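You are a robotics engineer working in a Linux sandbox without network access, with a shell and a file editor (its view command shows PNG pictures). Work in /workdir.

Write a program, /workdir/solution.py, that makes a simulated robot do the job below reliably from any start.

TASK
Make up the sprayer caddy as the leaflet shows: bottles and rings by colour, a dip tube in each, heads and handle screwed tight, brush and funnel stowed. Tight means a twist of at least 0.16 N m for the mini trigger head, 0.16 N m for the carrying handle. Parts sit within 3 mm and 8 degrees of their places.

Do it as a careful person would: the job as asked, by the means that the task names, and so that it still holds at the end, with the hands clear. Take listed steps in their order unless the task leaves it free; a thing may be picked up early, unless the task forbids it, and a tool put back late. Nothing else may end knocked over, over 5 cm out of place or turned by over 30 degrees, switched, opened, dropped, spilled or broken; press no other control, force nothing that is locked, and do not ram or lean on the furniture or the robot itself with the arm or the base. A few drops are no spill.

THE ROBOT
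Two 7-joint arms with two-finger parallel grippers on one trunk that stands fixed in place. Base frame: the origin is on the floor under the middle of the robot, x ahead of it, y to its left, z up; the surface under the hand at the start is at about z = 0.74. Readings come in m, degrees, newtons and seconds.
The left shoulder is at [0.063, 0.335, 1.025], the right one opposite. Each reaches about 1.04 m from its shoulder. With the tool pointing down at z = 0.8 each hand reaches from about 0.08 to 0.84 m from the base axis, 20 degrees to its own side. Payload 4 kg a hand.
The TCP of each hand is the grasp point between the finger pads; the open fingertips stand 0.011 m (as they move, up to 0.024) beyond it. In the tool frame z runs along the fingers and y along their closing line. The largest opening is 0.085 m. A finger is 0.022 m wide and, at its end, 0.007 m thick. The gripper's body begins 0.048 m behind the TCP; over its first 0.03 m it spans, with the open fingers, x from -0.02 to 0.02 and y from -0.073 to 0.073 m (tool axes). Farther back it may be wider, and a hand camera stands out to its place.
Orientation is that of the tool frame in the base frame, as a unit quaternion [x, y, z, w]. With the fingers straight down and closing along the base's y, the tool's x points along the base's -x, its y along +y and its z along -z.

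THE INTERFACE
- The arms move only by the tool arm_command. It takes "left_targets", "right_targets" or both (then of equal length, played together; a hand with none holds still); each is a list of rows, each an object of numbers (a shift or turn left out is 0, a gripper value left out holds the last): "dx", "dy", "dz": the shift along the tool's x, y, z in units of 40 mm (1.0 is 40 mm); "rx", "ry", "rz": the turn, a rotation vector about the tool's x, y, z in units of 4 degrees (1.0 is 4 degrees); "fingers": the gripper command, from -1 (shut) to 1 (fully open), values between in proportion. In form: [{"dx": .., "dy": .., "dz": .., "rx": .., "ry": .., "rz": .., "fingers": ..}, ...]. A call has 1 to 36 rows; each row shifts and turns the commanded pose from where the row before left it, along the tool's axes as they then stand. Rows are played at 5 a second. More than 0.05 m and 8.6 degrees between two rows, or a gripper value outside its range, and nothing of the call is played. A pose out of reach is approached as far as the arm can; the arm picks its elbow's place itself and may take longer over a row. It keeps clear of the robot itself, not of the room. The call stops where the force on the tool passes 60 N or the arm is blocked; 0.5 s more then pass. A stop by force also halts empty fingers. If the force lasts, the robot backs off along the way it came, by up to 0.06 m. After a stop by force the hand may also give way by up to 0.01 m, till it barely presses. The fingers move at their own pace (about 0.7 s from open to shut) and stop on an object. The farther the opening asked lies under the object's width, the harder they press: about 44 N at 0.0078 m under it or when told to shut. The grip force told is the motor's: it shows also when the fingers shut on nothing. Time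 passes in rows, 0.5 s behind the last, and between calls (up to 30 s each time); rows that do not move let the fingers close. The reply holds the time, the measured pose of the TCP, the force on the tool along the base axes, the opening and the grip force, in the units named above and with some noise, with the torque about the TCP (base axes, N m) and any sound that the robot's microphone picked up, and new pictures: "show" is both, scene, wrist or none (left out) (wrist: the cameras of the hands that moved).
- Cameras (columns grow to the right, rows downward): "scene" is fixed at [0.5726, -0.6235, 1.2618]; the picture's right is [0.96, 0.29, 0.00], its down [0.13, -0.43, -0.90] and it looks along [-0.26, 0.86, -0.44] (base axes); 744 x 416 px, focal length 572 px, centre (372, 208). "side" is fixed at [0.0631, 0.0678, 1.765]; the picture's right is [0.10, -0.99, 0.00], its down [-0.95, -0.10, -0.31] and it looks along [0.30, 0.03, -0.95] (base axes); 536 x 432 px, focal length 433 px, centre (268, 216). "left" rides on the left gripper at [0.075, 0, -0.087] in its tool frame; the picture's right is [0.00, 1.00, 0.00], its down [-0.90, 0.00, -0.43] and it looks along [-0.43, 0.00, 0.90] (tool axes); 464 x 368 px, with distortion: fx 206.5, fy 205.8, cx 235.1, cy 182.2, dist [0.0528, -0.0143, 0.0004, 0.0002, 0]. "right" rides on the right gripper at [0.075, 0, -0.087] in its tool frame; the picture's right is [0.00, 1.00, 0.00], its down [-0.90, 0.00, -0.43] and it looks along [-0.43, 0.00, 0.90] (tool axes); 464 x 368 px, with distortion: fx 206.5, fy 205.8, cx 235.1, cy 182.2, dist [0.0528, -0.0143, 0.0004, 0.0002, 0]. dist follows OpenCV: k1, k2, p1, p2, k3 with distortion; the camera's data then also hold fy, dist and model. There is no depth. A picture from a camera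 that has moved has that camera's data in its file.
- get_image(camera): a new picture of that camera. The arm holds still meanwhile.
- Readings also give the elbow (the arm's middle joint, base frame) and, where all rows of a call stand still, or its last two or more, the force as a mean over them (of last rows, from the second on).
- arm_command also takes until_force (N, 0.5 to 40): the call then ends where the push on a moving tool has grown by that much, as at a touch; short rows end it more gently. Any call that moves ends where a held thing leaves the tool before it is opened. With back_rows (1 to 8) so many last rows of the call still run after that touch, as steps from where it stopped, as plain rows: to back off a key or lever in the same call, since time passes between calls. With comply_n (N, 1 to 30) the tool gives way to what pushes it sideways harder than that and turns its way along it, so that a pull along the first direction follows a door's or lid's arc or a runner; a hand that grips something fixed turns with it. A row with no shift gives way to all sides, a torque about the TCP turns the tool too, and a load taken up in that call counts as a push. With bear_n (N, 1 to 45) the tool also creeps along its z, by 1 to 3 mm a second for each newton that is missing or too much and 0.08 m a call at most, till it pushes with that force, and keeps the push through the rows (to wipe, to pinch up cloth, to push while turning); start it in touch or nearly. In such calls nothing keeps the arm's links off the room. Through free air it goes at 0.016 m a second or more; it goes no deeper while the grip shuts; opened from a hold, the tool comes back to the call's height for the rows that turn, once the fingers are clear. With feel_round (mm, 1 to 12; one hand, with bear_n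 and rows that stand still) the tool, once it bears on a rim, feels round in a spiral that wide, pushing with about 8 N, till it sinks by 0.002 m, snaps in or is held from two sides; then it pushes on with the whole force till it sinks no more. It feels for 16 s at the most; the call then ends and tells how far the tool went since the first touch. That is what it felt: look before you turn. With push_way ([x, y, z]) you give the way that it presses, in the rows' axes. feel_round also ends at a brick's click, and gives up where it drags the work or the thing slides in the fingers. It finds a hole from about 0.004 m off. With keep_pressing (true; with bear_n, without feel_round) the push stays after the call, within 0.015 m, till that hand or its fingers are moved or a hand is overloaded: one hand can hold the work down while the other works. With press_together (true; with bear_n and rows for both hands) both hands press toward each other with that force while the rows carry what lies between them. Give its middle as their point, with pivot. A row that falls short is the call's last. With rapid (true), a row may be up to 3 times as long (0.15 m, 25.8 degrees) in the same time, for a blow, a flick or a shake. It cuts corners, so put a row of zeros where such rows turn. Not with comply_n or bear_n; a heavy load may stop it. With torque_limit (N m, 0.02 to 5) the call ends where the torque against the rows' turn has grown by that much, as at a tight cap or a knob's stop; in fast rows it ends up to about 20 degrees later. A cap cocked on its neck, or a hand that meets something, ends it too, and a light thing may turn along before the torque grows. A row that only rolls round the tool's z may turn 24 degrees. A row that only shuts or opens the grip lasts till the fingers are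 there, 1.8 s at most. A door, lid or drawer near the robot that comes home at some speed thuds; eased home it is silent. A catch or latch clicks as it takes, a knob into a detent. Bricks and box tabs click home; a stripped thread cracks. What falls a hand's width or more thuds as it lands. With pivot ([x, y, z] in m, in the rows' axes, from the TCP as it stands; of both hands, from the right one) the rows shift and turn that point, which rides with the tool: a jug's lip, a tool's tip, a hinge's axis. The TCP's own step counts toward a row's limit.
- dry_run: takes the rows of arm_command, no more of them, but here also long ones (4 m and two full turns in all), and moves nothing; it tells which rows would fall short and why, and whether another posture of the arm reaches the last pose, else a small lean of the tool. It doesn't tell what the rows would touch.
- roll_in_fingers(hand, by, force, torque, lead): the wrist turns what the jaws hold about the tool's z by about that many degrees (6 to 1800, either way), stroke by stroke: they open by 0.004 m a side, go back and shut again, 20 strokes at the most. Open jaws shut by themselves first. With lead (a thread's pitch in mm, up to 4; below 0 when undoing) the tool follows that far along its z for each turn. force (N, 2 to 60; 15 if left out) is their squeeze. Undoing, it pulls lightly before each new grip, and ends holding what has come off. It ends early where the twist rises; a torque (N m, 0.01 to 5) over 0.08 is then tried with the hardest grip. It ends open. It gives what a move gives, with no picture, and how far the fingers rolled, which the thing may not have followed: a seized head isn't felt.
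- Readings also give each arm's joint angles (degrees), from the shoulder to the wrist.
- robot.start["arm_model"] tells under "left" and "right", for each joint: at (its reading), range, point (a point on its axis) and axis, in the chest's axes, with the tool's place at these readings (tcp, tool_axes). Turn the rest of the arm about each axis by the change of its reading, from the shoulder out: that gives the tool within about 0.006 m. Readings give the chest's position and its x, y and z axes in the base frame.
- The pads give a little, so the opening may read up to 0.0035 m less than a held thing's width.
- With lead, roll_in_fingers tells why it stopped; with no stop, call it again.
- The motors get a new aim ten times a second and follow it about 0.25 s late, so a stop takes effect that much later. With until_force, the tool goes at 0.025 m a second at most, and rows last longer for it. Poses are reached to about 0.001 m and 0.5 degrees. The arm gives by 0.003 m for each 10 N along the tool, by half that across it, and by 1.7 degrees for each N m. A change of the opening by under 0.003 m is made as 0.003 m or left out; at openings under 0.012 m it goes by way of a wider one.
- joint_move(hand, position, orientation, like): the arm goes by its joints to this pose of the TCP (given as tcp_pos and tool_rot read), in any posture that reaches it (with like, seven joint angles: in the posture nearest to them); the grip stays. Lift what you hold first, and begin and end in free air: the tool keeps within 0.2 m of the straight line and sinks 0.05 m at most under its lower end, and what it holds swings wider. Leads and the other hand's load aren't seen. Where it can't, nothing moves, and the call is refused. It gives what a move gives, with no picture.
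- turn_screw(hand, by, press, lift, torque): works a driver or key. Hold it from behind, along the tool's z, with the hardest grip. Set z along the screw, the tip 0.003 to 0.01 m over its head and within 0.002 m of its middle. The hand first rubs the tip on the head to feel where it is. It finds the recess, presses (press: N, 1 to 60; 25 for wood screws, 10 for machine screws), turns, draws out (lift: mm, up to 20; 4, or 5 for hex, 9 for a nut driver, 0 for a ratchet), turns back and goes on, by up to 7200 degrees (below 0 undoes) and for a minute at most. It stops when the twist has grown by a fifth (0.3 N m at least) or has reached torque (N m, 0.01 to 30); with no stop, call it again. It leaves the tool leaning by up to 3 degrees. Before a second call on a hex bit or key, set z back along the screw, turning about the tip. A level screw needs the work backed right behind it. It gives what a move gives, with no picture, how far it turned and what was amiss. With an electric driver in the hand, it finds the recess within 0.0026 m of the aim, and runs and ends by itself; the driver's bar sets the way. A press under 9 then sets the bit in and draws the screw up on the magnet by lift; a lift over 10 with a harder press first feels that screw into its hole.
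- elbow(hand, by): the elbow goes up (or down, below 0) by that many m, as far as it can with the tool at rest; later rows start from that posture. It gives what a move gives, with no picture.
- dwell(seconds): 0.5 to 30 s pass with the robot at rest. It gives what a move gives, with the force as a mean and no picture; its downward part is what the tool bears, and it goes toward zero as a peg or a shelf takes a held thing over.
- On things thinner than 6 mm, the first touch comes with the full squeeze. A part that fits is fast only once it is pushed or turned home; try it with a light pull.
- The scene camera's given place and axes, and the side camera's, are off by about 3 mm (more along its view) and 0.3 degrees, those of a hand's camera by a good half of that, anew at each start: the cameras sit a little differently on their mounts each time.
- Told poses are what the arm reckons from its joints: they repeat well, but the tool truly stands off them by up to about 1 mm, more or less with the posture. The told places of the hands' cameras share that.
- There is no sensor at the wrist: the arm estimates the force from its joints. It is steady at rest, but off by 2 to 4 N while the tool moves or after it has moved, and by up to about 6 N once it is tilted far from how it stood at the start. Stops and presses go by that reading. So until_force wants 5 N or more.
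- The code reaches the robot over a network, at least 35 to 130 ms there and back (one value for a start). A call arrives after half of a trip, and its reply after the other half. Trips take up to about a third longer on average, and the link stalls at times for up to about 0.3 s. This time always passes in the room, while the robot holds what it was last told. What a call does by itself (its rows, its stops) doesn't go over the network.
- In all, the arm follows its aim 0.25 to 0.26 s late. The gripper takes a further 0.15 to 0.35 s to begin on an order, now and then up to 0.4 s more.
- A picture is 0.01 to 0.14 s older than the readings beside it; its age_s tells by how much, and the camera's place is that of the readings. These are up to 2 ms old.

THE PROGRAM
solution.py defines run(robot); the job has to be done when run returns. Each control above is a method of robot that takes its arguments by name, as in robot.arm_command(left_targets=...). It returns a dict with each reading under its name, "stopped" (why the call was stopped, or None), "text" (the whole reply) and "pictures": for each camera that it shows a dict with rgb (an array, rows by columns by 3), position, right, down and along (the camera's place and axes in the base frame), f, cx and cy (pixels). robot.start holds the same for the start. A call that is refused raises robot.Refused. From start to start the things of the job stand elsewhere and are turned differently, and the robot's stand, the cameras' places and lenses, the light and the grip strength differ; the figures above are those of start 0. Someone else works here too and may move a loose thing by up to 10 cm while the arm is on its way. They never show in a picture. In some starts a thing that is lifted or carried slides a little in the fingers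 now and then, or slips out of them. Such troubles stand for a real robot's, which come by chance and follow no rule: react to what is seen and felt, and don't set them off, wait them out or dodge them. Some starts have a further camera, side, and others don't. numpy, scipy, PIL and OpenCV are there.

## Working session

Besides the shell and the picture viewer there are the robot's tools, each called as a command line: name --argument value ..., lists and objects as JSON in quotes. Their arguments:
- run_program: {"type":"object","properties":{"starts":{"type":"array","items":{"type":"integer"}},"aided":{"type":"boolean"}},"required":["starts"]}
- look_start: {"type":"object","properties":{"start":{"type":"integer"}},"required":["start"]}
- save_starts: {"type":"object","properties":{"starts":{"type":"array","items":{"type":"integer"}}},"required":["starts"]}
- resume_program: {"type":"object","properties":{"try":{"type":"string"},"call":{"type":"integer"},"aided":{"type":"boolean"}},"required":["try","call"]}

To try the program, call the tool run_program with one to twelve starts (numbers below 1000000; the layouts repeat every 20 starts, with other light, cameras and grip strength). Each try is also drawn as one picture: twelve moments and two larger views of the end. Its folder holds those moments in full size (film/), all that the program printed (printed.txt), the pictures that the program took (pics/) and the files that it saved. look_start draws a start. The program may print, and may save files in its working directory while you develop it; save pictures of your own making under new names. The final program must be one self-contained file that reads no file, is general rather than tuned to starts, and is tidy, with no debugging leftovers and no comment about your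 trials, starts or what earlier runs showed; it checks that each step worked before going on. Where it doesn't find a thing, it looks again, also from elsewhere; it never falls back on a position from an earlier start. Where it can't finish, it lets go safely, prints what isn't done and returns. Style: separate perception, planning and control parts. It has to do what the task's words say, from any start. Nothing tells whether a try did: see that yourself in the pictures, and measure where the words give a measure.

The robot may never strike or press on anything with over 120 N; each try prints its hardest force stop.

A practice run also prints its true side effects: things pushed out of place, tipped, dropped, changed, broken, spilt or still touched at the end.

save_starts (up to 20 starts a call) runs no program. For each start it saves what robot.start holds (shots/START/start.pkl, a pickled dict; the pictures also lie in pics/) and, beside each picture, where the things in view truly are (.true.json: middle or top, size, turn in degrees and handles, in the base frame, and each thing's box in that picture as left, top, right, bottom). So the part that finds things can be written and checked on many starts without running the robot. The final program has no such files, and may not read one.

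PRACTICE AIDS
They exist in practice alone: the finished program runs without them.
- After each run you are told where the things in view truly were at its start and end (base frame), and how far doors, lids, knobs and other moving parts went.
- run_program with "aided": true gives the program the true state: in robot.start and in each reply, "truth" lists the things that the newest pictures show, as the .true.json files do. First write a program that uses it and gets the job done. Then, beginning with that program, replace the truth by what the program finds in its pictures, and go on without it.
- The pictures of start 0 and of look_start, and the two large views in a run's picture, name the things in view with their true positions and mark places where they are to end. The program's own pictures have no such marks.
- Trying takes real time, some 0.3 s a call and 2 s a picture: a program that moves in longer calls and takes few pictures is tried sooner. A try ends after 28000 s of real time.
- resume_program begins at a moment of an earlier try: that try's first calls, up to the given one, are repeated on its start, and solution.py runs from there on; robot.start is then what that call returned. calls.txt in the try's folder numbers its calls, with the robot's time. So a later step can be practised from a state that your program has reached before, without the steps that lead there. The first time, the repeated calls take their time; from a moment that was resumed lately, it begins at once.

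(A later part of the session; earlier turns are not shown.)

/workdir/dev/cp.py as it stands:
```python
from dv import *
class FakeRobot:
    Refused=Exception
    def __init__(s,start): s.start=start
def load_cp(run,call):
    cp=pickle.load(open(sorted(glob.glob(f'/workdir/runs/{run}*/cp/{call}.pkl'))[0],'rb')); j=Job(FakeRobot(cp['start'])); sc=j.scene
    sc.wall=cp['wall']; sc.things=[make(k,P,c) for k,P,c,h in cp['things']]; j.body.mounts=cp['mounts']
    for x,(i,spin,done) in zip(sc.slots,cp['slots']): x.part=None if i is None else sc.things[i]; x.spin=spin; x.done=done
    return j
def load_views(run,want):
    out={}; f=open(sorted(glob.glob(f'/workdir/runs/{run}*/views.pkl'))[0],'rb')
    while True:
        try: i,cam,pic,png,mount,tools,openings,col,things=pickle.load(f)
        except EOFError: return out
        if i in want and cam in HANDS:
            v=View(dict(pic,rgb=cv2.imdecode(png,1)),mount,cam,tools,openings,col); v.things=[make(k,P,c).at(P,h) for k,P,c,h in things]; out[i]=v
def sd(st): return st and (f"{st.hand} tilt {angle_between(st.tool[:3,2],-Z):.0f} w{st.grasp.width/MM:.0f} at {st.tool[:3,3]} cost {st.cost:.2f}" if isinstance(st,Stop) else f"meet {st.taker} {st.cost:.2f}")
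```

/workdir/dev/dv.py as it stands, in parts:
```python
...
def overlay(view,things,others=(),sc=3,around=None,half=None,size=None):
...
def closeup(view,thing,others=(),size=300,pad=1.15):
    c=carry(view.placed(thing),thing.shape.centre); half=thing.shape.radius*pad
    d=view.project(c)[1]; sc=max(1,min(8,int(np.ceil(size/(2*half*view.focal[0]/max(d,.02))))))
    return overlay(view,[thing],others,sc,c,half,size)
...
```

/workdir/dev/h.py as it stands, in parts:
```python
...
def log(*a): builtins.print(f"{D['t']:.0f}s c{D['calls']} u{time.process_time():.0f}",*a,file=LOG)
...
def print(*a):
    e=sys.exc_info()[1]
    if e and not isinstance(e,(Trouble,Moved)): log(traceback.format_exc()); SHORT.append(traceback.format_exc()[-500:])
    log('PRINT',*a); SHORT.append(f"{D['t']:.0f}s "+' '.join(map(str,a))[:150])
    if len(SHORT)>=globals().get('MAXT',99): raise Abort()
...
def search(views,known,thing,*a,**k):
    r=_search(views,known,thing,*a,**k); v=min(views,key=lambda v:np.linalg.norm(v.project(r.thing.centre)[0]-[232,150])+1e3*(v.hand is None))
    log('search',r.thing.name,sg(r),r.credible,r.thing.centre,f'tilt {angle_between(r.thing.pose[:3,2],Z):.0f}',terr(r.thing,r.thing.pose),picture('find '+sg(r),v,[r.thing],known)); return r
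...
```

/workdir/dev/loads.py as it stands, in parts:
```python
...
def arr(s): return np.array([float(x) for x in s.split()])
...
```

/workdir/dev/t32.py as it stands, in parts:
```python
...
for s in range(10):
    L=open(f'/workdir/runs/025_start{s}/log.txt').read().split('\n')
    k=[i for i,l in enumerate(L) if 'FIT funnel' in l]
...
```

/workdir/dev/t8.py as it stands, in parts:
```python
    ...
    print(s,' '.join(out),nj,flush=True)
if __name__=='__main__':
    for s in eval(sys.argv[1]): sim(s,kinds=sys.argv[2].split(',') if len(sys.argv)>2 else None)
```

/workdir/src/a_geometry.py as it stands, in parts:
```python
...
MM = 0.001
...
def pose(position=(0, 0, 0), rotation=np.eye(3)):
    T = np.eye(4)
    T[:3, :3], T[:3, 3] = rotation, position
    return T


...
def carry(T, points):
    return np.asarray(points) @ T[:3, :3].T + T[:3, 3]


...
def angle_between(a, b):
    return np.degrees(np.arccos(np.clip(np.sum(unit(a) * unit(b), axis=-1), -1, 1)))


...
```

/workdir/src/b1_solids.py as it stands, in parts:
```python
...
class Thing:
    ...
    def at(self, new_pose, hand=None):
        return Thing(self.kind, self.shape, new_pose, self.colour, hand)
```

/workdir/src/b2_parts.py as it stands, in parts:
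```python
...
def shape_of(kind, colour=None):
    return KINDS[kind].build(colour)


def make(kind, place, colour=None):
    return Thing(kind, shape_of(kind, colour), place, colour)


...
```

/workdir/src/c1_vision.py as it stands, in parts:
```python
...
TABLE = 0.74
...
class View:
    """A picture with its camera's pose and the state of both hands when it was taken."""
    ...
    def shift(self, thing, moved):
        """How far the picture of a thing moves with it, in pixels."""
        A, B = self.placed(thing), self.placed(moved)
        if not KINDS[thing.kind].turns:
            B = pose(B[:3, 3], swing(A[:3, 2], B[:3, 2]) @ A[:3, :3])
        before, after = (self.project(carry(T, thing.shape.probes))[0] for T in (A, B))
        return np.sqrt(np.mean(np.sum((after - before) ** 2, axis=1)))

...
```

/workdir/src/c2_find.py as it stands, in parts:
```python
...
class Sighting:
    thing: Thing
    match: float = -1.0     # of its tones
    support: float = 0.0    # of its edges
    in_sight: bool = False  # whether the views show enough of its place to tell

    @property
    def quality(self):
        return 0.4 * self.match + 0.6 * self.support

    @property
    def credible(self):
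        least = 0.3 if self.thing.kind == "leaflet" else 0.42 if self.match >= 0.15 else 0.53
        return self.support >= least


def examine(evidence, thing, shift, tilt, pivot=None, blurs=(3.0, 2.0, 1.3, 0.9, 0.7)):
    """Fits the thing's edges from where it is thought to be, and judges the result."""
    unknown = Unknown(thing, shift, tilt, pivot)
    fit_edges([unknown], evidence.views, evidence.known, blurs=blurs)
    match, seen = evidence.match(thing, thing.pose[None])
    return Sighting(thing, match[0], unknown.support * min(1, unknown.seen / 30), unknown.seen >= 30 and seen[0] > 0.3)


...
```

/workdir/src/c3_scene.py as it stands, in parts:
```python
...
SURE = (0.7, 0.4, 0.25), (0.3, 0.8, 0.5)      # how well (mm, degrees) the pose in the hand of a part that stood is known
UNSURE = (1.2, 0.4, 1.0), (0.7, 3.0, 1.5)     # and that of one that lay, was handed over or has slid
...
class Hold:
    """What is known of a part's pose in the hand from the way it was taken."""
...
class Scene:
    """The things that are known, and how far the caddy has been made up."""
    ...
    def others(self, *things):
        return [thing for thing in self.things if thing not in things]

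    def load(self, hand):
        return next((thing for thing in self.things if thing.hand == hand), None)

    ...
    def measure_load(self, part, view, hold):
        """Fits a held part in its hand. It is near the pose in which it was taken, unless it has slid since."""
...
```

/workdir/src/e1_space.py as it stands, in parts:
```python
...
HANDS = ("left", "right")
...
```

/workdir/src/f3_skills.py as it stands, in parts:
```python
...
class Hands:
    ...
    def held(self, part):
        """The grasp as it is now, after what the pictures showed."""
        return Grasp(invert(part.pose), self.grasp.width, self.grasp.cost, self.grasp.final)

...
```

```bash
cd /workdir; grep -H "recheck .* False" runs/02[0-5]*/log.txt | sed 's#runs/##; s#/log.txt##; s# c[0-9]* u[0-9]* # #; s#d\[0. 0. 0.\] r\[0. 0. 0.\]##' | cut -c1-150; echo; grep -H "^[0-9]*s c[0-9]* u[0-9]* search" runs/025*/log.txt | sed 's#runs/##; s#/log.txt##; s# c[0-9]* u[0-9]* # #' | awk '{for(i=1;i<=NF;i++){if($i ~ /^m-?[01]\./)m=substr($i,2)+0; if($i ~ /^s[01]\./)s=substr($i,2)+0}; if (m<0.05 || s<0.56) print}' | cut -c1-170
```

```text
022_start2:422s  recheck handle False m-0.28 s0.39   v9 ov10
023_start1:184s  recheck red bottle False m-0.07 s0.52  truth-est [-0.4 -0.6 -0.5] tilt 0 v26 ov34
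023_start1:305s  recheck green ring False m-0.91 s0.00   v44 ov52
023_start2:999s  recheck caddy False m-0.78 s0.31  truth-est [15.5 -7.5  0. ] tilt 0 v105 ov133
023_start3:1047s  recheck board False m-1.00 s0.19   v101 ov125
023_start3:1047s  recheck head False m-0.61 s0.25   v101 ov126
023_start3:1047s  recheck head False m-0.70 s0.24   v101 ov127
023_start3:1047s  recheck head False m-0.53 s0.29  truth-est [  2.5 -44.   -1.2] tilt 98 v101 ov128
023_start4:1051s  recheck caddy False m-0.83 s0.18   v110 ov128
023_start6:262s  recheck green ring False m-0.10 s0.37   v38 ov48
023_start6:994s  recheck caddy False m-0.45 s0.33  truth-est [ 10.7 -10.8   0. ] tilt 0 v111 ov137
024_start0:488s  recheck caddy False m-0.55 s0.24  truth-est [ 13.7 -21.5   0. ] tilt 0 v42 ov53
024_start0:752s  recheck caddy False m-0.75 s0.25  truth-est [-1.4  5.9  0. ] tilt 0 v55 ov64
024_start7:156s  recheck green ring False m-0.08 s0.35   v20 ov27
025_start1:194s  recheck red bottle False m-0.08 s0.50  truth-est [-0.1 -0.7 -0.5] tilt 0 v26 ov34
025_start1:990s  recheck head False m-0.31 s0.52   v116 ov129
025_start2:265s  recheck funnel False m-0.39 s0.51  truth-est [-0.5  0.8 -0. ] tilt 0 v35 ov45
025_start5:1428s  recheck handle False m-0.77 s0.20   v139 ov155
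025_start6:335s  recheck head False m-0.15 s0.48   v49 ov62
025_start6:462s  recheck head False m-0.35 s0.40   v70 ov84
025_start6:1140s  recheck funnel False m-0.46 s0.53  truth-est [-0.7 -0.2 -0. ] tilt 0 v129 ov140
025_start7:1695s  recheck handle False m0.10 s0.27   v155 ov167
025_start7:1737s  recheck handle False m0.05 s0.30   v160 ov170
025_start7:1778s  recheck handle False m0.00 s0.26   v165 ov173
025_start7:1869s  recheck handle False m0.04 s0.31   v175 ov179
025_start8:1339s  recheck caddy False m-0.72 s0.15  truth-est [29.3 36.4  0. ] tilt 0 v131 ov146
025_start9:224s  recheck blue bottle False m0.06 s0.49  truth-est [-0.3  0.5 -0.5] tilt 0 v32 ov41
025_start9:1850s  recheck caddy False m-0.33 s0.53  truth-est [0.8 0.5 0. ] tilt 0 v239 ov184

025_start0:41s search leaflet m0.71 s0.54 True [0.7275 0.2464 0.8776] tilt 0  ov2
025_start0:41s search green bottle m0.43 s0.55 True [0.3603 0.4096 0.7906] tilt 0 truth-est [-2.3 -0.6 -0.6] tilt 0 ov5
025_start0:41s search yellow bottle m0.33 s0.52 True [0.4577 0.3589 0.7907] tilt 0 truth-est [-1.7  1.1 -0.7] tilt 0 ov6
025_start0:41s search blue bottle m0.27 s0.49 True [0.2829 0.4593 0.79  ] tilt 0 truth-est [-1.9 -1.3  0. ] tilt 0 ov8
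025_start0:1367s search head m-0.18 s0.53 True [0.5178 0.1105 0.7642] tilt 44  ov145
025_start1:43s search leaflet m0.70 s0.47 True [0.7673 0.1073 0.8718] tilt 0  ov2
025_start1:43s search red bottle m0.43 s0.54 True [0.4126 0.4057 0.7907] tilt 0 truth-est [-0.6 -1.7 -0.7] tilt 0 ov7
025_start1:205s search red bottle m-0.13 s0.57 True [0.4124 0.4038 0.7907] tilt 0 truth-est [-0.4  0.2 -0.7] tilt 0 ov35
025_start2:42s search leaflet m0.68 s0.48 True [0.8348 0.1503 0.871 ] tilt 0  ov2
025_start2:68s search head m-0.03 s0.76 True [ 0.6197 -0.0383  0.7613] tilt 89 truth-est [ 0.3  1.3 -0.3] tilt 90 ov18
025_start3:44s search leaflet m0.46 s0.49 True [0.8113 0.1375 0.8727] tilt 0  ov2
025_start3:72s search head m-0.02 s0.69 True [ 0.6502 -0.021   0.7504] tilt 91 truth-est [-0.2  1.   1.6] tilt 98 ov18
025_start5:40s search yellow bottle m0.36 s0.53 True [0.5104 0.2224 0.7937] tilt 0 truth-est [-0.4  1.6 -3.7] tilt 0 ov6
025_start5:40s search red bottle m0.32 s0.52 True [0.4344 0.2672 0.7945] tilt 0 truth-est [-1.4  0.8 -4.5] tilt 0 ov7
025_start6:40s search leaflet m0.78 s0.49 True [0.744  0.0668 0.8719] tilt 0  ov2
025_start6:40s search green bottle m0.18 s0.52 True [0.4435 0.3967 0.7915] tilt 0 truth-est [-1.5 -0.7 -1.5] tilt 0 ov5
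025_start6:40s search yellow bottle m0.20 s0.43 True [0.5171 0.2351 0.7926] tilt 0 truth-est [-1.1 -0.1 -2.6] tilt 0 ov6
025_start6:40s search red bottle m0.28 s0.49 True [0.4093 0.2991 0.7923] tilt 0 truth-est [-1.3 -0.1 -2.3] tilt 0 ov7
025_start6:40s search blue bottle m0.42 s0.48 True [0.3311 0.3908 0.7911] tilt 0 truth-est [-1.1 -0.8 -1.1] tilt 0 ov8
025_start8:68s search head m0.04 s0.70 True [ 0.5216 -0.0849  0.7743] tilt 0  ov17
025_start8:68s search head m-0.06 s0.75 True [ 0.6666 -0.0785  0.7549] tilt 99 truth-est [-0.6  0.5 -2.9] tilt 98 ov18
025_start8:1350s search caddy m-0.01 s0.64 True [0.5812 0.1344 0.8144] tilt 0 truth-est [ -0.2  -0.4 -49.4] tilt 0 ov147
025_start9:233s search blue bottle m0.10 s0.50 False [0.3939 0.3208 0.7908] tilt 0 truth-est [ 0.1  0.2 -0.8] tilt 0 ov42
025_start9:233s search blue bottle m-0.44 s0.70 True [0.3933 0.3213 0.7612] tilt 179 truth-est [ 0.7 -0.3 28.8] tilt 0 ov43
025_start9:279s search blue bottle m-0.48 s0.11 False [0.3314 0.1413 0.7533] tilt 95  ov48
025_start9:279s search blue bottle m-0.42 s0.17 False [0.3173 0.1314 0.7431] tilt 123  ov49
025_start9:308s search blue bottle m-0.22 s0.24 False [ 0.4396 -0.2895  0.7894] tilt 0  ov50
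025_start9:320s search blue bottle m-0.16 s0.16 False [ 0.394  -0.3245  0.7898] tilt 0  ov51
025_start9:320s search blue bottle m-0.16 s0.29 False [ 0.4376 -0.2869  0.7704] tilt 120  ov52
025_start9:336s search blue bottle m-0.48 s0.11 False [0.3227 0.1429 0.7908] tilt 0  ov53
025_start9:336s search blue bottle m-0.49 s0.18 False [0.3254 0.1317 0.7384] tilt 119  ov54
025_start9:368s search blue bottle m-0.25 s0.24 False [ 0.4083 -0.287   0.7905] tilt 0  ov55
025_start9:378s search blue bottle m-0.45 s0.20 False [ 0.4221 -0.3221  0.7544] tilt 88  ov56
025_start9:378s search blue bottle m-0.26 s0.32 False [ 0.4873 -0.2761  0.8714] tilt 141  ov57
025_start9:398s search blue bottle m-0.46 s0.08 False [0.3095 0.1339 0.7548] tilt 92  ov58
025_start9:398s search blue bottle m-0.47 s0.17 False [0.3237 0.1305 0.7405] tilt 120  ov59
025_start9:430s search blue bottle m-0.22 s0.29 False [ 0.4278 -0.2889  0.7902] tilt 0  ov60
025_start9:442s search blue bottle m-0.28 s0.27 False [ 0.4417 -0.2864  0.7885] tilt 0  ov61
025_start9:442s search blue bottle m-0.18 s0.27 False [ 0.439  -0.2912  0.7727] tilt 124  ov62
025_start9:461s search blue bottle m-0.47 s0.12 False [0.3222 0.1423 0.7915] tilt 0  ov63
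025_start9:461s search blue bottle m-0.43 s0.13 False [0.3231 0.1321 0.746 ] tilt 121  ov64
025_start9:493s search blue bottle m-0.19 s0.23 False [ 0.4367 -0.2888  0.7889] tilt 0  ov65
025_start9:504s search blue bottle m-0.27 s0.28 False [ 0.4387 -0.2826  0.7882] tilt 0  ov66
025_start9:504s search blue bottle m-0.22 s0.28 False [ 0.4348 -0.2856  0.7685] tilt 123  ov67
025_start9:524s search blue bottle m-0.44 s0.11 False [0.3202 0.1415 0.7906] tilt 0  ov68
025_start9:524s search blue bottle m-0.43 s0.14 False [0.323  0.1312 0.7473] tilt 123  ov69
025_start9:556s search blue bottle m-0.23 s0.23 False [ 0.4369 -0.289   0.7893] tilt 0  ov70
025_start9:569s search blue bottle m-0.10 s0.17 False [ 0.3983 -0.3238  0.7895] tilt 0  ov71
025_start9:569s search blue bottle m-0.43 s0.37 False [ 0.4542 -0.2852  0.8154] tilt 153  ov72
025_start9:588s search blue bottle m-0.47 s0.16 False [0.3211 0.1341 0.7386] tilt 85  ov73
025_start9:588s search blue bottle m-0.43 s0.19 False [0.317  0.131  0.7429] tilt 122  ov74
025_start9:621s search blue bottle m-0.33 s0.28 False [ 0.4313 -0.2843  0.7895] tilt 0  ov75
025_start9:634s search blue bottle m-0.21 s0.29 False [ 0.4389 -0.2823  0.7872] tilt 0  ov76
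025_start9:634s search blue bottle m-0.20 s0.22 False [ 0.4528 -0.2862  0.7706] tilt 130  ov77
025_start9:652s search blue bottle m-0.47 s0.16 False [0.3207 0.1341 0.7393] tilt 86  ov78
025_start9:652s search blue bottle m-0.44 s0.19 False [0.3176 0.1308 0.7429] tilt 122  ov79
025_start9:684s search blue bottle m-0.13 s0.28 False [ 0.4279 -0.2885  0.7912] tilt 0  ov80
025_start9:696s search blue bottle m-0.23 s0.30 False [ 0.4391 -0.2823  0.7867] tilt 0  ov81
025_start9:696s search blue bottle m-0.29 s0.24 False [ 0.4546 -0.2802  0.7927] tilt 142  ov82
025_start9:714s search blue bottle m-0.47 s0.12 False [0.3224 0.1422 0.7907] tilt 0  ov83
025_start9:714s search blue bottle m-0.44 s0.17 False [0.3179 0.1302 0.7462] tilt 124  ov84
025_start9:744s search blue bottle m-0.21 s0.24 False [ 0.4298 -0.2844  0.7897] tilt 0  ov85
025_start9:754s search blue bottle m-0.29 s0.31 False [ 0.4456 -0.2691  0.755 ] tilt 97  ov86
025_start9:754s search blue bottle m-0.32 s0.30 False [ 0.5007 -0.2698  0.8761] tilt 40  ov87
```

```bash
cd /workdir; cat dev/loads.py dev/t18.py; grep -H " load handle" runs/025*/log.txt | sed 's#runs/025_##; s#/log.txt##; s# c[0-9]* u[0-9]* # #' | cut -c1-150
```

```text
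from cp import *
import re
def arr(s): return np.array([float(x) for x in s.split()])
def grasps(run,kinds):
    """lists of (view, part at the taken pose, true centre in the tool frame or None, true tilt)"""
    rows=[]
    for l in open(f'/workdir/runs/{run}/log.txt'):
        if ' TAKE ' in l or 'HANDOVER' in l: rows.append([])
        m=re.search(r' load (.*?) m(\S+) s(\S+) d\[(.*?)\] r\[(.*?)\] \[(.*?)\] (?:truth-est \[(.*?)\] tilt (\d+))? v(\d+)',l)
        if m and m[1].split()[-1] in kinds: rows[-1].append(m)
    rows=[r for r in rows if r]; V=load_views(run,{int(m[9]) for r in rows for m in r}); out=[]
    for r in rows:
        g=[]; first=None
        for m in r:
            v=V[int(m[9])]; held=[t for t in v.things if t.hand][0]; first=first or held; v.others=[t for t in v.things if t is not held]
            Rr=Rotation.from_rotvec(np.radians(arr(m[5]))).as_matrix()@first.pose[:3,:3]
            tru=m[7] and arr(m[6])*MM+Rr@held.shape.centre+v.tools[v.hand][:3,:3].T@arr(m[7])*MM
            g.append((v,first,tru,m[8]))
        out.append(g)
    return out
from loads import *
import sys
for kind in sys.argv[1:]:
  E=[]
  for s in (0,1,2,3,4,6):
    for g in grasps(f'023_start{s}',[kind]):
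        part=g[0][1].at(g[0][1].pose.copy(),g[0][1].hand); T=g[0][0].tools[part.hand]@part.pose
        hold=Hold(part.pose,SURE if T[2,2]>.9995 and kind!='head' else UNSURE); out=f'{s} {part.name:13s}'; show=False
        for k,(v,_,tru,tilt) in enumerate(g):
            sc=Scene(.5); sc.things=v.others+[part]; p0=hold.pose; before=part.at(part.pose,part.hand); r=sc.measure_load(part,v,hold); slid=hold.pose is not p0
            e=(tru-part.centre)*1000 if tru is not None else np.zeros(3); est=angle_between((v.tools[v.hand]@part.pose)[:3,2],Z)
            out+=f" | s{r.support:.2f} px{v.shift(before,part):.1f}{'*' if slid else ''} {e.round(1)} t{est:.0f}/{tilt}"; show|=slid or r.support<.5 or np.abs(e).max()>1.6
            if k<2 and np.abs(e).max()<20: E.append([*e,r.support,v.shift(before,part)])
        if show: print(out[:330])
  E=np.array(E); print(kind,'mean',E.mean(0).round(2),'sd',E.std(0).round(2),'px first',np.percentile(E[::2,4],[50,90]).round(1))
start0:1405s  load handle m0.57 s0.82 d[ 0.6 -0.8 -0.4] r[-0.2 -0.9  0.1] [-69.3  -0.8  -8.8]  v135  px1.1 ov151
start0:1444s  load handle m0.20 s0.72 d[ 0.4 -1.1  0.3] r[ 0.5 -0.1 -0.1] [  0.4  -1.1 155.7]  v138  px1.0 ov153
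start0:1458s  load handle m0.27 s0.73 d[-0.6 -0.3  0.5] r[ 0.4 -0.1 -0. ] [ -0.6  -0.3 155.9]  v139  px1.3 ov154
start1:1256s  load handle m0.53 s0.85 d[0.6 0.5 8.5] r[-0.4  3.8 -0. ] [-100.4    0.5   26.6]  v132 SLID px6.0 ov145
start1:1276s  load handle m0.35 s0.81 d[ 0.5 -1.4 -0.7] r[-0.  -0.4  0. ] [-99.9  -0.8  25.9]  v134 SLID px2.1 ov146
start1:1308s  load handle m0.35 s0.58 d[-0.3  0.3 -0.2] r[-0.3  0.4  0.8] [ -0.2   0.3 155.5]  v137  px1.4 ov149
start1:1325s  load handle m0.07 s0.58 d[ 0.1 -0.4 -0.6] r[ 0.1  0.2 -0.2] [  0.2  -0.4 155.1]  v139  px0.8 ov151
start2:1217s  load handle m0.38 s0.72 d[ 0.  -0.2 -1. ] r[-0.  1.  0.] [101.1  -0.2  19. ]  v117  px1.3 ov136
start2:1237s  load handle m0.38 s0.75 d[ 0.1  0.1 -1. ] r[-0.1  0.9  0.3] [101.2   0.1  19. ]  v119  px0.5 ov137
start2:1265s  load handle m0.42 s0.60 d[-0.3  0.1 -0.5] r[0.  0.2 0.4] [  0.    0.1 154.6]  v122  px1.1 ov140
start2:1282s  load handle m0.40 s0.78 d[-0.9 -1.6 -3.1] r[ 0.3 -0.3 -0. ] [ -0.5  -1.6 152. ]  v124 SLID px2.2 ov142
start2:1285s  load handle m0.40 s0.76 d[ 0.7  0.1 -0.6] r[ 0. -0.  0.] [  0.2  -1.6 151.3]  v125  px0.4 ov144
start3:1261s  load handle m0.51 s0.72 d[ 0.1 -0.3  1.3] r[-0.8  0.9  0.1] [-51.   -0.3  19.9]  v119  px1.0 ov139
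start3:1290s  load handle m0.27 s0.66 d[ 0.4 -0.9  0.2] r[ 0.2 -0.3 -0.1] [  0.4  -0.9 155.7]  v122  px1.3 ov141
start3:1314s  load handle m0.32 s0.70 d[-1.   0.2  0.6] r[ 0.1 -0.5 -0.1] [ -1.    0.2 156. ]  v124  px1.4 ov143
start4:1341s  load handle m0.53 s0.70 d[-0.4 -0.4 -1.6] r[ 0.1  1.2 -0.1] [100.5  -0.4  17.4]  v124  px1.0 ov142
start4:1356s  load handle m0.52 s0.69 d[ 0.7  0.1 -3. ] r[ 0.   5.8 -0.1] [101.6   0.1  16. ]  v126 SLID px8.4 ov143
start4:1399s  load handle m0.34 s0.77 d[ 0.5  1.9 -1.2] r[0.1 0.7 0.4] [76.4  1.9 17.1]  v131  px2.7 ov148
start4:1432s  load handle m0.34 s0.72 d[0.7 0.6 0.8] r[-0.3 -0.1 -0.2] [  0.7   0.6 156.3]  v134  px1.4 ov150
start4:1450s  load handle m0.21 s0.73 d[ 2.   1.2 -0.3] r[-0.4 -0.5 -0. ] [  2.    1.2 155.2]  v136  px1.6 ov152
start4:1453s  load handle m0.22 s0.72 d[1.6 1.2 0.1] r[-0.4 -0.5  0.1] [  1.6   1.2 155.5]  v137  px0.1 ov154
start5:1341s  load handle m0.52 s0.68 d[-0.  -0.9 -0.3] r[-0.1  0.3 -0.1] [70.  -0.9 -8.4]  v131  px1.5 ov148
start5:1375s  load handle m0.25 s0.70 d[0.6 0.3 1.3] r[-0.1 -0.  -0.9] [  0.6   0.3 156.7]  v134  px1.6 ov150
start5:1393s  load handle m0.22 s0.73 d[-35.7  -0.9  -4.3] r[ -0.  -15.3   0.9] [-35.7  -0.9 151.1]  v136 SLID px18.2 ov152
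start5:1406s  load handle m0.32 s0.69 d[-0.6 -0.1 -0.5] r[-0.4 -0.3  0.8] [-36.3  -1.  150.6]  v137  px0.7 ov153
start5:1458s  load handle m0.34 s0.80 d[-0.2 -0.1  0.7] r[-0.1  0.9 -0.1] [-76.3  -0.1  18.9]  v145  px1.0 ov159
start5:1488s  load handle m0.34 s0.73 d[-0.2 -0.3 -0.3] r[-0.  -0.6  0.1] [ -0.2  -0.3 155.2]  v148  px1.1 ov161
start5:1514s  load handle m0.22 s0.69 d[10.5 -0.2 -0.2] r[-0.2  3.3  0.1] [ 10.5  -0.2 155.3]  v150 SLID px5.8 ov163
start5:1517s  load handle m0.21 s0.73 d[ 0.7 -0.3 -0.5] r[ 0.   0.1 -0.2] [ 11.2  -0.5 154.8]  v151  px0.5 ov165
start5:1571s  load handle m0.21 s0.74 d[ 1.9 -1.  -0.6] r[ 0.3  0.7 -0. ] [ 12.5  -1.2 154.7]  v153  px0.7 ov168
start5:1613s  load handle m-0.00 s0.62 d[ 2. -1. -1.] r[ 0.3  0.8 -0.2] [ 12.5  -1.2 154.2]  v155  px0.5 ov170
start5:1645s  load handle m0.40 s0.73 d[0.1 0.5 0. ] r[-0.5  0.1 -0.1] [  0.1   0.5 155.3]  v160  px0.6 ov175
start5:1662s  load handle m0.22 s0.78 d[-2.1  1.2  0. ] r[-0.5 -0.4 -0.2] [ -2.1   1.2 155.3]  v162 SLID px1.6 ov177
start6:1285s  load handle m0.43 s0.76 d[0.3 0.1 1.2] r[-0.1  0.9 -0. ] [-75.8   0.1  19. ]  v139  px1.0 ov149
start6:1314s  load handle m0.12 s0.66 d[-0.1  0.2  0.8] r[-0.1 -0.7 -0.2] [ -0.1   0.2 156.3]  v142  px1.9 ov151
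start6:1329s  load handle m0.27 s0.59 d[1.6 1.4 2.2] r[-0.4 -0.1 -0.1] [  1.6   1.4 157.6]  v144 SLID px2.0 ov153
start7:1459s  load handle m0.46 s0.70 d[ 0.3 -0.6 -0.4] r[ 0.   0.2 -0.2] [69.6 -0.6 -8.3]  v128  px1.0 ov149
start7:1475s  load handle m0.52 s0.72 d[ 0.3 -0.5 -0.4] r[ 0.1  0.5 -0. ] [69.6 -0.5 -8.2]  v130  px0.7 ov150
start7:1917s  load handle m0.38 s0.47 d[ 3.6 -1.5  9.6] r[ 0.1 -1.6 -0.5] [72.8 -1.5  1.6]  v181 SLID px10.6 ov183
start7:1957s  load handle m0.29 s0.72 d[-1.   0.4  2.2] r[-0.6 -0.5  2.4] [ -1.    0.4 157.6]  v184  px2.0 ov185
start7:1973s  load handle m0.24 s0.72 d[-3.5  1.   0.5] r[-0.2 -1.2  0.2] [ -3.5   1.  155.9]  v186 SLID px3.1 ov187
start7:1976s  load handle m0.22 s0.72 d[0.2 0.2 0.1] r[-0.   0.3 -0.1] [ -3.3   1.2 156.1]  v187  px0.4 ov189
start8:1474s  load handle m0.40 s0.84 d[0.2 1.  1.1] r[-0.4  0.8 -0.1] [-100.5    1.    20.2]  v157  px1.7 ov162
start8:1484s  load handle m0.36 s0.84 d[ 0.1  0.5 -0.3] r[-2.4  0.4  0.3] [-100.6    0.5   18.7]  v159  px1.5 ov163
start8:1514s  load handle m0.35 s0.69 d[1.9 0.6 0.1] r[-0.2  0.1  0.1] [  1.2   0.6 155.8]  v162  px2.0 ov166
start8:1532s  load handle m0.34 s0.77 d[0.3 1.3 0.4] r[-0.2 -0.2  0.1] [ -0.3   1.3 156.1]  v164  px1.5 ov168
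start9:1661s  load handle m0.46 s0.62 d[ 1.8  0.1 -1.9] r[0.2 0.3 0.1] [ 71.7   0.1 -10.4]  v226  px2.1 ov169
start9:1688s  load handle m0.01 s0.70 d[-0.8  1.2 -0.4] r[-0.5 -0.9 -0.1] [ -0.8   1.2 155. ]  v229  px1.2 ov171
start9:1704s  load handle m0.19 s0.67 d[8.9 1.  1.6] r[-0.8  2.8 -0.2] [  8.9   1.  157.1]  v231 SLID px6.0 ov173
start9:1706s  load handle m0.17 s0.70 d[ 0.5 -0.8 -0.4] r[ 0.3  0.2 -0. ] [  9.4   0.1 156.6]  v232  px0.6 ov175
start9:1747s  load handle m0.29 s0.71 d[ 2.4 -1.8 -1.2] r[ 0.6  1.  -0.1] [ 11.3  -0.8 155.9]  v234  px1.0 ov178
start9:1801s  load handle m0.42 s0.73 d[-6.5 -2.5  1.4] r[ 1.3 -2.6  0.2] [  2.4  -1.5 158.5]  v235 SLID px4.3 ov180
start9:1836s  load handle m0.41 s0.59 d[ 0.2  0.5 -0.6] r[-0.3  0.6 -0. ] [  0.4   0.5 154.9]  v238  px1.6 ov183
start9:1884s  load handle m0.29 s0.67 d[-1.1  1.2 -3.6] r[-0.1  0.1  0.2] [ -0.9   1.2 151.9]  v244 SLID px2.7 ov187
start9:1887s  load handle m0.32 s0.69 d[-0.4  0.1  0.2] r[ 0.1 -0.1 -0. ] [ -1.3   1.3 152.1]  v245  px0.4 ov189
```

```bash
cd /workdir/dev; cat > t33.py <<'E'
from cp import *
ims=[]
for run,ids in (('025_start5',(134,136,150)),('025_start9',(231,235)),('025_start7',(186,))):
    vs=load_views(run,ids)
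    for i in ids:
        v=vs[i]; g=np.clip((v.rgb/255.)**0.6*300,0,255).astype(np.uint8); v.rgb=g
        th=[t for t in v.things if t.hand]
        ims.append(overlay(v,th,v.things,sc=4)[60*4:250*4,170*4:300*4])
cv2.imwrite('/workdir/v/m.png',np.hstack(ims)[::2,::2,::-1] if 0 else cv2.resize(np.hstack(ims),None,fx=.6,fy=.6,interpolation=cv2.INTER_AREA)[...,::-1])
E
python3 t33.py
```

```text
(no output)
```

View /workdir/v/m.png

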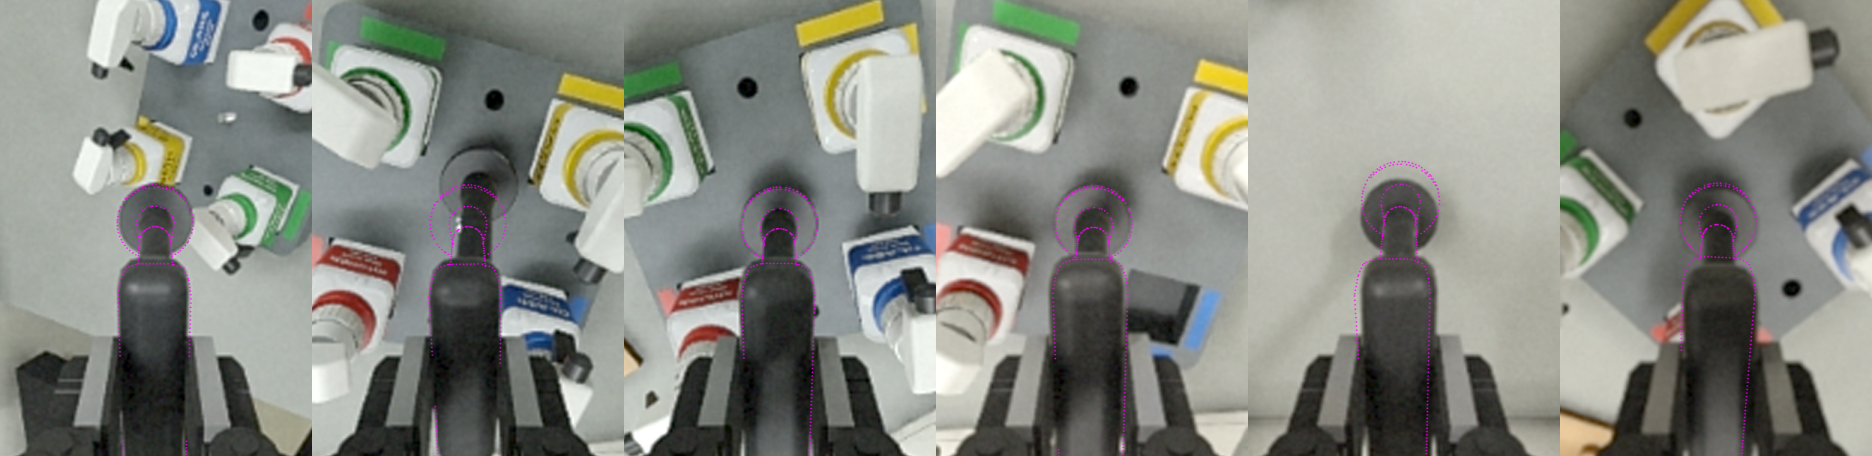

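```bash
cd /workdir/dev; cat > t34.py <<'E'
# collect in-hand benchmark into one pickle
from loads import *
B=[]
for s in range(10):
    run=f'025_start{s}'; rows=[]
    for l in open(f'/workdir/runs/{run}/log.txt'):
        if ' TAKE ' in l or 'HANDOVER' in l: rows.append([l])
        m=re.search(r' load (.*?) m(\S+) s(\S+) d\[(.*?)\] r\[(.*?)\] \[(.*?)\] (?:truth-est \[(.*?)\] tilt (\d+))? v(\d+) (SLID)?',l)
        if m: rows[-1].append(m)
    rows=[r for r in rows if len(r)>1]; want={int(m[9]) for r in rows for m in r[1:]}
    raw={}; f=open(f'/workdir/runs/{run}/views.pkl','rb')
    while True:
        try: x=pickle.load(f)
        except EOFError: break
        if x[0] in want and x[1] in HANDS: raw[x[0]]=x
    for r in rows:
        g=[]; hold=None
        for m in r[1:]:
            x=raw[int(m[9])]; held=[t for t in x[-1] if t[3]==x[1]]
            if not held: continue
            k,P,c,h=held[0]
            if hold is None: hold=first=P
            R=Rotation.from_rotvec(np.radians(arr(m[5]))).as_matrix()@hold[:3,:3]; est=pose(hold[:3,3]+arr(m[4])*MM,R)
            used=est if float(m[3])>0.42 else P
            tru=m[7] and carry(used,shape_of(k,c).centre)+x[5][h][:3,:3].T@arr(m[7])*MM
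            if m[10]: hold=est
            g.append((x,tru,m[8],est,bool(m[10])))
        if g: B.append((s,'HANDOVER' in r[0],first,g))
pickle.dump(B,open('/workdir/dev/loads25.pkl','wb')); print(len(B),sum(len(b[3]) for b in B))
E
python3 t34.py; cat > t35.py <<'E'
from cp import *
B=pickle.load(open('/workdir/dev/loads25.pkl','rb'))
def mk(x):
    i,cam,pic,png,mount,tools,openings,col,things=x
    v=View(dict(pic,rgb=cv2.imdecode(png,1)),mount,cam,tools,openings,col); v.things=[make(k,P,c).at(P,h) for k,P,c,h in things]; v.index=i; return v
def bench(kind,verbose=True):
    E=[]; t0=time.time(); n=0; ims=[]
    for s,over,first,g in B:
        v=mk(g[0][0]); part=[t for t in v.things if t.hand==v.hand][0]
        if part.kind!=kind: continue
        part=part.at(first.copy(),part.hand); T=v.tools[part.hand]@part.pose
        hold=Hold(part.pose,SURE if T[2,2]>.9995 and kind!='head' and not over else UNSURE); out=f'{s} v{v.index} {part.name:11s}'; show=False
        for x,tru,tilt,est,was in g:
            v=mk(x); sc=Scene(.5); sc.things=[t for t in v.things if t.hand!=v.hand]+[part]; p0=hold.pose; before=part.at(part.pose,part.hand); r=sc.measure_load(part,v,hold); slid=hold.pose is not p0; n+=1
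            e=(tru-part.centre)*1000 if tru is not None else None; tl=angle_between((v.tools[v.hand]@part.pose)[:3,2],Z)
            out+=f" | s{r.support:.2f} px{v.shift(before,part):.1f}{'*' if slid else ''}{'w' if was else ''} "+(f"{e.round(1)} t{tl:.0f}/{tilt}" if e is not None else f"{((part.pose[:3,3]-before.pose[:3,3])*1000).round(1)}")
            show|=slid or was or r.support<.5 or (e is not None and np.abs(e).max()>2)
            if e is not None and np.abs(e).max()<20: E.append([*e,abs(tl-int(tilt)),slid])
            if (slid or was) and kind=='handle': v.rgb=np.clip((v.rgb/255.)**0.6*300,0,255).astype(np.uint8); im=closeup(v,part,sc.others(part),230,0.75); cv2.putText(im,f'{s} v{v.index}',(3,14),0,.45,(255,255,0),1); ims.append(im)
        if show and verbose: print(out[:300])
    E=np.array(E).reshape(-1,5); print(kind,n,'rms',np.sqrt((E**2).mean(0)).round(2),'>2mm',(np.abs(E[:,:3]).max(1)>2).sum(),'slid',E[:,4].sum(),f'{(time.time()-t0)/n:.2f}s')
    if ims:
        ims+=[ims[0]*0]*(-len(ims)%7); cv2.imwrite('/workdir/v/m.png',np.vstack([np.hstack(ims[k:k+7]) for k in range(0,len(ims),7)])[...,::-1])
if __name__=='__main__':
    for kind in sys.argv[2:]: bench(kind,sys.argv[1]=='v')
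E
python3 t35.py v bottle ring tube funnel brush head 2>&1 | cut -c1-230
```

```text
233 451
7 v15 green bottle | s0.65 px0.6 [ 2.3  0.5 -0.1] t0/0 | s0.70 px0.7 [ 2.2  0.9 -0.8] t1/1
7 v21 yellow bottle | s0.62 px1.5 [ 1.7  1.3 -0.5] t0/0 | s0.62 px1.6 [ 2.   0.5 -0.2] t0/0
7 v27 red bottle  | s0.63 px1.8 [2.2 1.  0.3] t0/0 | s0.65 px0.9 [ 2.5  0.5 -0.8] t0/0
7 v33 blue bottle | s0.65 px0.6 [ 2.   0.5 -0.4] t0/0 | s0.69 px1.1 [ 2.6  0.7 -0.6] t0/0
bottle 78 rms [ 1.02  0.6   0.41 20.36  0.  ] >2mm 7 slid 0.0 0.18s
ring 80 rms [0.59 0.7  0.35 0.44 0.  ] >2mm 0 slid 0.0 0.12s
0 v69 tube        | s0.80 px0.6 [-2.4 -1.4  0.2] t0/1 | s0.83 px0.1 [-2.3 -0.1  0.2] t0/1
0 v81 tube        | s0.83 px1.0 [-1.  -2.5  0.2] t0/0 | s0.87 px0.5 [-0.3 -1.3 -0.7] t0/0
2 v72 tube        | s0.75 px0.6 [-2.5  1.6  0.4] t0/1 | s0.79 px0.7 [-2.3  1.5  0.2] t0/1
2 v78 tube        | s0.73 px1.0 [-2.2  2.4 -0.3] t1/1 | s0.78 px0.9 [-2.5  0.7  0. ] t0/0
2 v84 tube        | s0.61 px0.8 [-2.5  1.3  1. ] t0/1 | s0.80 px0.3 [-2.4  1.2  0.9] t0/1
3 v63 tube        | s0.49 px0.7 [ 0.3 -1.2 -0. ] t1/2 | s0.69 px0.9 [ 1.5 -0.6 -0.3] t1/1
4 v69 tube        | s0.69 px0.6 [-2.1 -0.6  0.4] t1/0 | s0.66 px0.5 [-1.  -0.8 -0.2] t0/0
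6 v85 tube        | s0.69 px0.4 [-0.8 -0.2  0.4] t0/0 | s0.75 px1.9*w [-0.8  0.3 -1.5] t1/0
6 v91 tube        | s0.68 px1.1 [-0.5  0.1  0.4] t0/0 | s0.78 px1.7*w [-1.  -0.4 -1.7] t0/0
9 v172 tube        | s0.76 px0.7 [0.6 0.6 0.5] t0/0 | s0.76 px2.5*w [ 0.2  0.4 -0.6] t1/0 | s0.73 px0.1 [ 0.  -0.1 -0.7] t0/1
tube 79 rms [1.08 0.86 0.46 0.42 0.19] >2mm 10 slid 3.0 0.14s
0 v144 funnel      | s0.68 px0.6 [-0.4 -2.7  0.2] t1/1 | s0.88 px2.3*w [-0.2 -1.   0.3] t1/1
3 v131 funnel      | s0.64 px4.1*w [ 0.8 -1.1  1.3] t63/64 | s0.72 px0.7 [ 0.8 -1.8  1.1] t0/1
7 v192 funnel      | s0.72 px1.5 [2.1 1.4 0.3] t1/1 | s0.65 px1.3 [1.1 0.8 0.5] t0/1
funnel 19 rms [1.07 1.21 0.73 0.49 0.32] >2mm 2 slid 2.0 0.30s
0 v152 brush       | s0.65 px0.7 [ 0.2 -2.8  0.1] t1/1 | s0.75 px0.6 [-0.6 -1.4  0.1] t1/1
1 v150 brush       | s0.82 px0.6 [-3.7  0.3 -0.2] t1/0 | s0.64 px0.4 [-3.   0.6  0.1] t0/1
2 v136 brush       | s0.83 px1.4 [-3.1  0.8 -0.1] t1/1 | s0.70 px0.2 [-2.4  0.7 -0.4] t0/1
3 v137 brush       | s0.77 px1.9 [-0.1 -2.1 -0.3] t1/1 | s0.65 px0.7 [ 0.3 -1.3  0.1] t0/1
7 v198 brush       | s0.69 px0.3 [ 2.3 -0.1 -0.1] t1/0 | s0.67 px0.4 [ 1.9 -0.6  0.5] t1/1
brush 20 rms [1.62 1.07 0.39 0.64 0.  ] >2mm 7 slid 0.0 0.28s
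0 v88 head        | s0.75 px0.8 [-3.5 -0.8  1.7] t103/102
0 v118 head        | s0.83 px2.9 [2.1 0.7 1.8] | s0.80 px0.4 [-0.7  0.1  0.5] | s0.76 px0.7w [ 1.2 -0.4 -0.9] | s0.76 px1.0 [-0.3  0.4  0.3]
1 v109 head        | s0.72 px1.0 [-2.5  0.2  0.2] t29/31 | s0.74 px0.9 [-1.1  1.5 -0. ] t1/2
2 v111 head        | s0.86 px1.7 [-1.8  0.7 -0.4] t65/65 | s0.82 px1.7*w [-0.1 -0.3  1.1] t0/1
3 v87 head        | s0.47 px3.1*w [-3.6  1.3  4. ]
3 v90 head        | s0.84 px1.9 [-0.2  0.9 -0.8] | s0.84 px2.3*w [1.  0.3 1.2]
3 v112 head        | s0.80 px1.3 [-0.4 -1.   2.2] t72/72 | s0.68 px1.9 [-1.8  0.1  2. ] t0/1
4 v108 head        | s0.83 px0.8 [-1.1 -0.2  0.9] t76/76 | s0.74 px1.7*w [-1.8  0.   2.7] t1/1
5 v110 head        | s0.78 px2.3 [0.6 1.4 0.7] t24/24 | s0.79 px2.1*w [1.1 0.1 1.4] t0/1
5 v124 head        | s0.77 px2.1 [ 0.2 -1.2 -0.6] | s0.76 px2.2*w [ 1.1  1.5 -0.2]
7 v106 head        | s0.80 px0.9 [ 2.1 -0.8  1.8] t75/75 | s0.71 px2.2*w [0.1 0.8 0. ] t6/1 | s0.71 px0.4 [-0.   1.2  0.1] t0/7
7 v116 head        | s0.77 px1.0 [-0.5 -0.4 -0.1] | s0.83 px2.2*w [0.9 1.7 0.2]
9 v194 head        | s0.79 px1.1 [-2.2 -0.6  2. ] | s0.73 px2.6*w [-0.1 -1.1  0.8] | s0.63 px2.4 [ 1.8 -0.2 -0.3] | s0.73 px2.4 [-1.8  0.4 -0.2]
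9 v202 head        | s0.40 px0.0*w [0. 0. 0.]
9 v221 head        | s0.77 px2.8 [0.9 0.8 0.4] t45/45 | s0.72 px2.0*w [-0.4  1.4 -0.2] t1/7
head 120 rms [1.22 0.75 1.14 2.11 0.4 ] >2mm 6 slid 5.0 0.18s
```

```bash
cd /workdir; python3 - <<'E'
import re
p='src/c2_find.py'; s=open(p).read()
s=s.replace('''    in_sight: bool = False  # whether the views show enough of its place to tell

    @property
    def quality(self):
        return 0.4 * self.match + 0.6 * self.support

    @property
    def credible(self):
        least = 0.3 if self.thing.kind == "leaflet" else 0.42 if self.match >= 0.15 else 0.53
        return self.support >= least
''','''    edges: int = 0          # how many points on its edges the views should show
    in_sight: bool = False  # whether they show enough of its place to tell

    @property
    def quality(self):
        return 0.4 * self.match + 0.6 * self.support

    @property
    def weight(self):
        """How much of the pictures it explains."""
        return (self.support - 0.35) * self.edges

    @property
    def credible(self):
        if not self.thing.hand and self.thing.lowest < TABLE - 12 * MM:
            return False
        return self.support >= (0.3 if self.thing.kind == "leaflet" else np.interp(self.match, [-0.25, 0.15], [0.52, 0.41]))
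''')
s=s.replace("unknown.support * min(1, unknown.seen / 30), unknown.seen >= 30 and seen[0] > 0.3)","unknown.support * min(1, unknown.seen / 30), unknown.seen,\n                    unknown.seen >= 30 and seen[0] > 0.3)")
open(p,'w').write(s)
E
sed -n '/^class Thing/,/^def /p' src/b1_solids.py src/b2_parts.py; cat src/a_geometry.py | grep -A1 "^def " | grep -v "^--" | cut -c1-150
```

```text
class Thing:
    """A shape at a pose: in the base frame or, while a hand holds it, in that hand's tool frame."""
    kind: str
    shape: Shape
    pose: np.ndarray
    colour: str = None
    hand: str = None

    @property
    def centre(self):
        return carry(self.pose, self.shape.centre)

    @property
    def name(self):
        return f"{self.colour} {self.kind}" if self.colour else self.kind

    def at(self, new_pose, hand=None):
        return Thing(self.kind, self.shape, new_pose, self.colour, hand)


POCKETS = dict(green=(50, -50), yellow=(-50, -50), red=(50, 50), blue=(-50, 50))     # in the caddy, mm
BRUSH_HOLE, FUNNEL_HOLE = (0, 66), (0, -64)
PEGS = (-94.5, -31.5, 31.5, 94.5)                                                     # along the peg board, mm
RACK_PLACES = dict(funnel=[(0, 0, 8)], brush=[(50, 0, 8)], tube=[(x, 0, 10) for x in (90, 126, 162, 198)])


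def disc(radius, height, tone=None, at=(0, 0)):
def unit(v):
    v = np.asarray(v, float)
def turn(axis, degrees):
    return Rotation.from_rotvec(unit(axis) * np.radians(degrees)).as_matrix()
def pose(position=(0, 0, 0), rotation=np.eye(3)):
    T = np.eye(4)
def invert(T):
    return pose(-T[:3, :3].T @ T[:3, 3], T[:3, :3].T)
def carry(T, points):
    return np.asarray(points) @ T[:3, :3].T + T[:3, 3]
def shifted(T, shift):
    return pose(T[:3, 3] + shift, T[:3, :3])
def turned(T, axis, degrees, centre):
    R = turn(axis, degrees)
def rotation_vector(R):
    return Rotation.from_matrix(R).as_rotvec()
def angle_between(a, b):
    return np.degrees(np.arccos(np.clip(np.sum(unit(a) * unit(b), axis=-1), -1, 1)))
def turn_between(A, B):
    return np.degrees(np.linalg.norm(rotation_vector(A[:3, :3].T @ B[:3, :3])))
def gap(A, B):
    return np.linalg.norm(A[:3, 3] - B[:3, 3])
def heading(v):
    return np.degrees(np.arctan2(v[1], v[0]))
def wrap(degrees, period=360):
    return (degrees + period / 2) % period - period / 2
def swing(a, b):
    """The shortest rotation that takes direction a to direction b."""
def spins(turns, count=24):
    """The turns about the z axis that a symmetry allows."""
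def orthonormal(R):
    u, _, vt = np.linalg.svd(R)
def blend(A, B, share):
    spin = Rotation.from_rotvec(share * rotation_vector(A[:3, :3].T @ B[:3, :3])).as_matrix()
```

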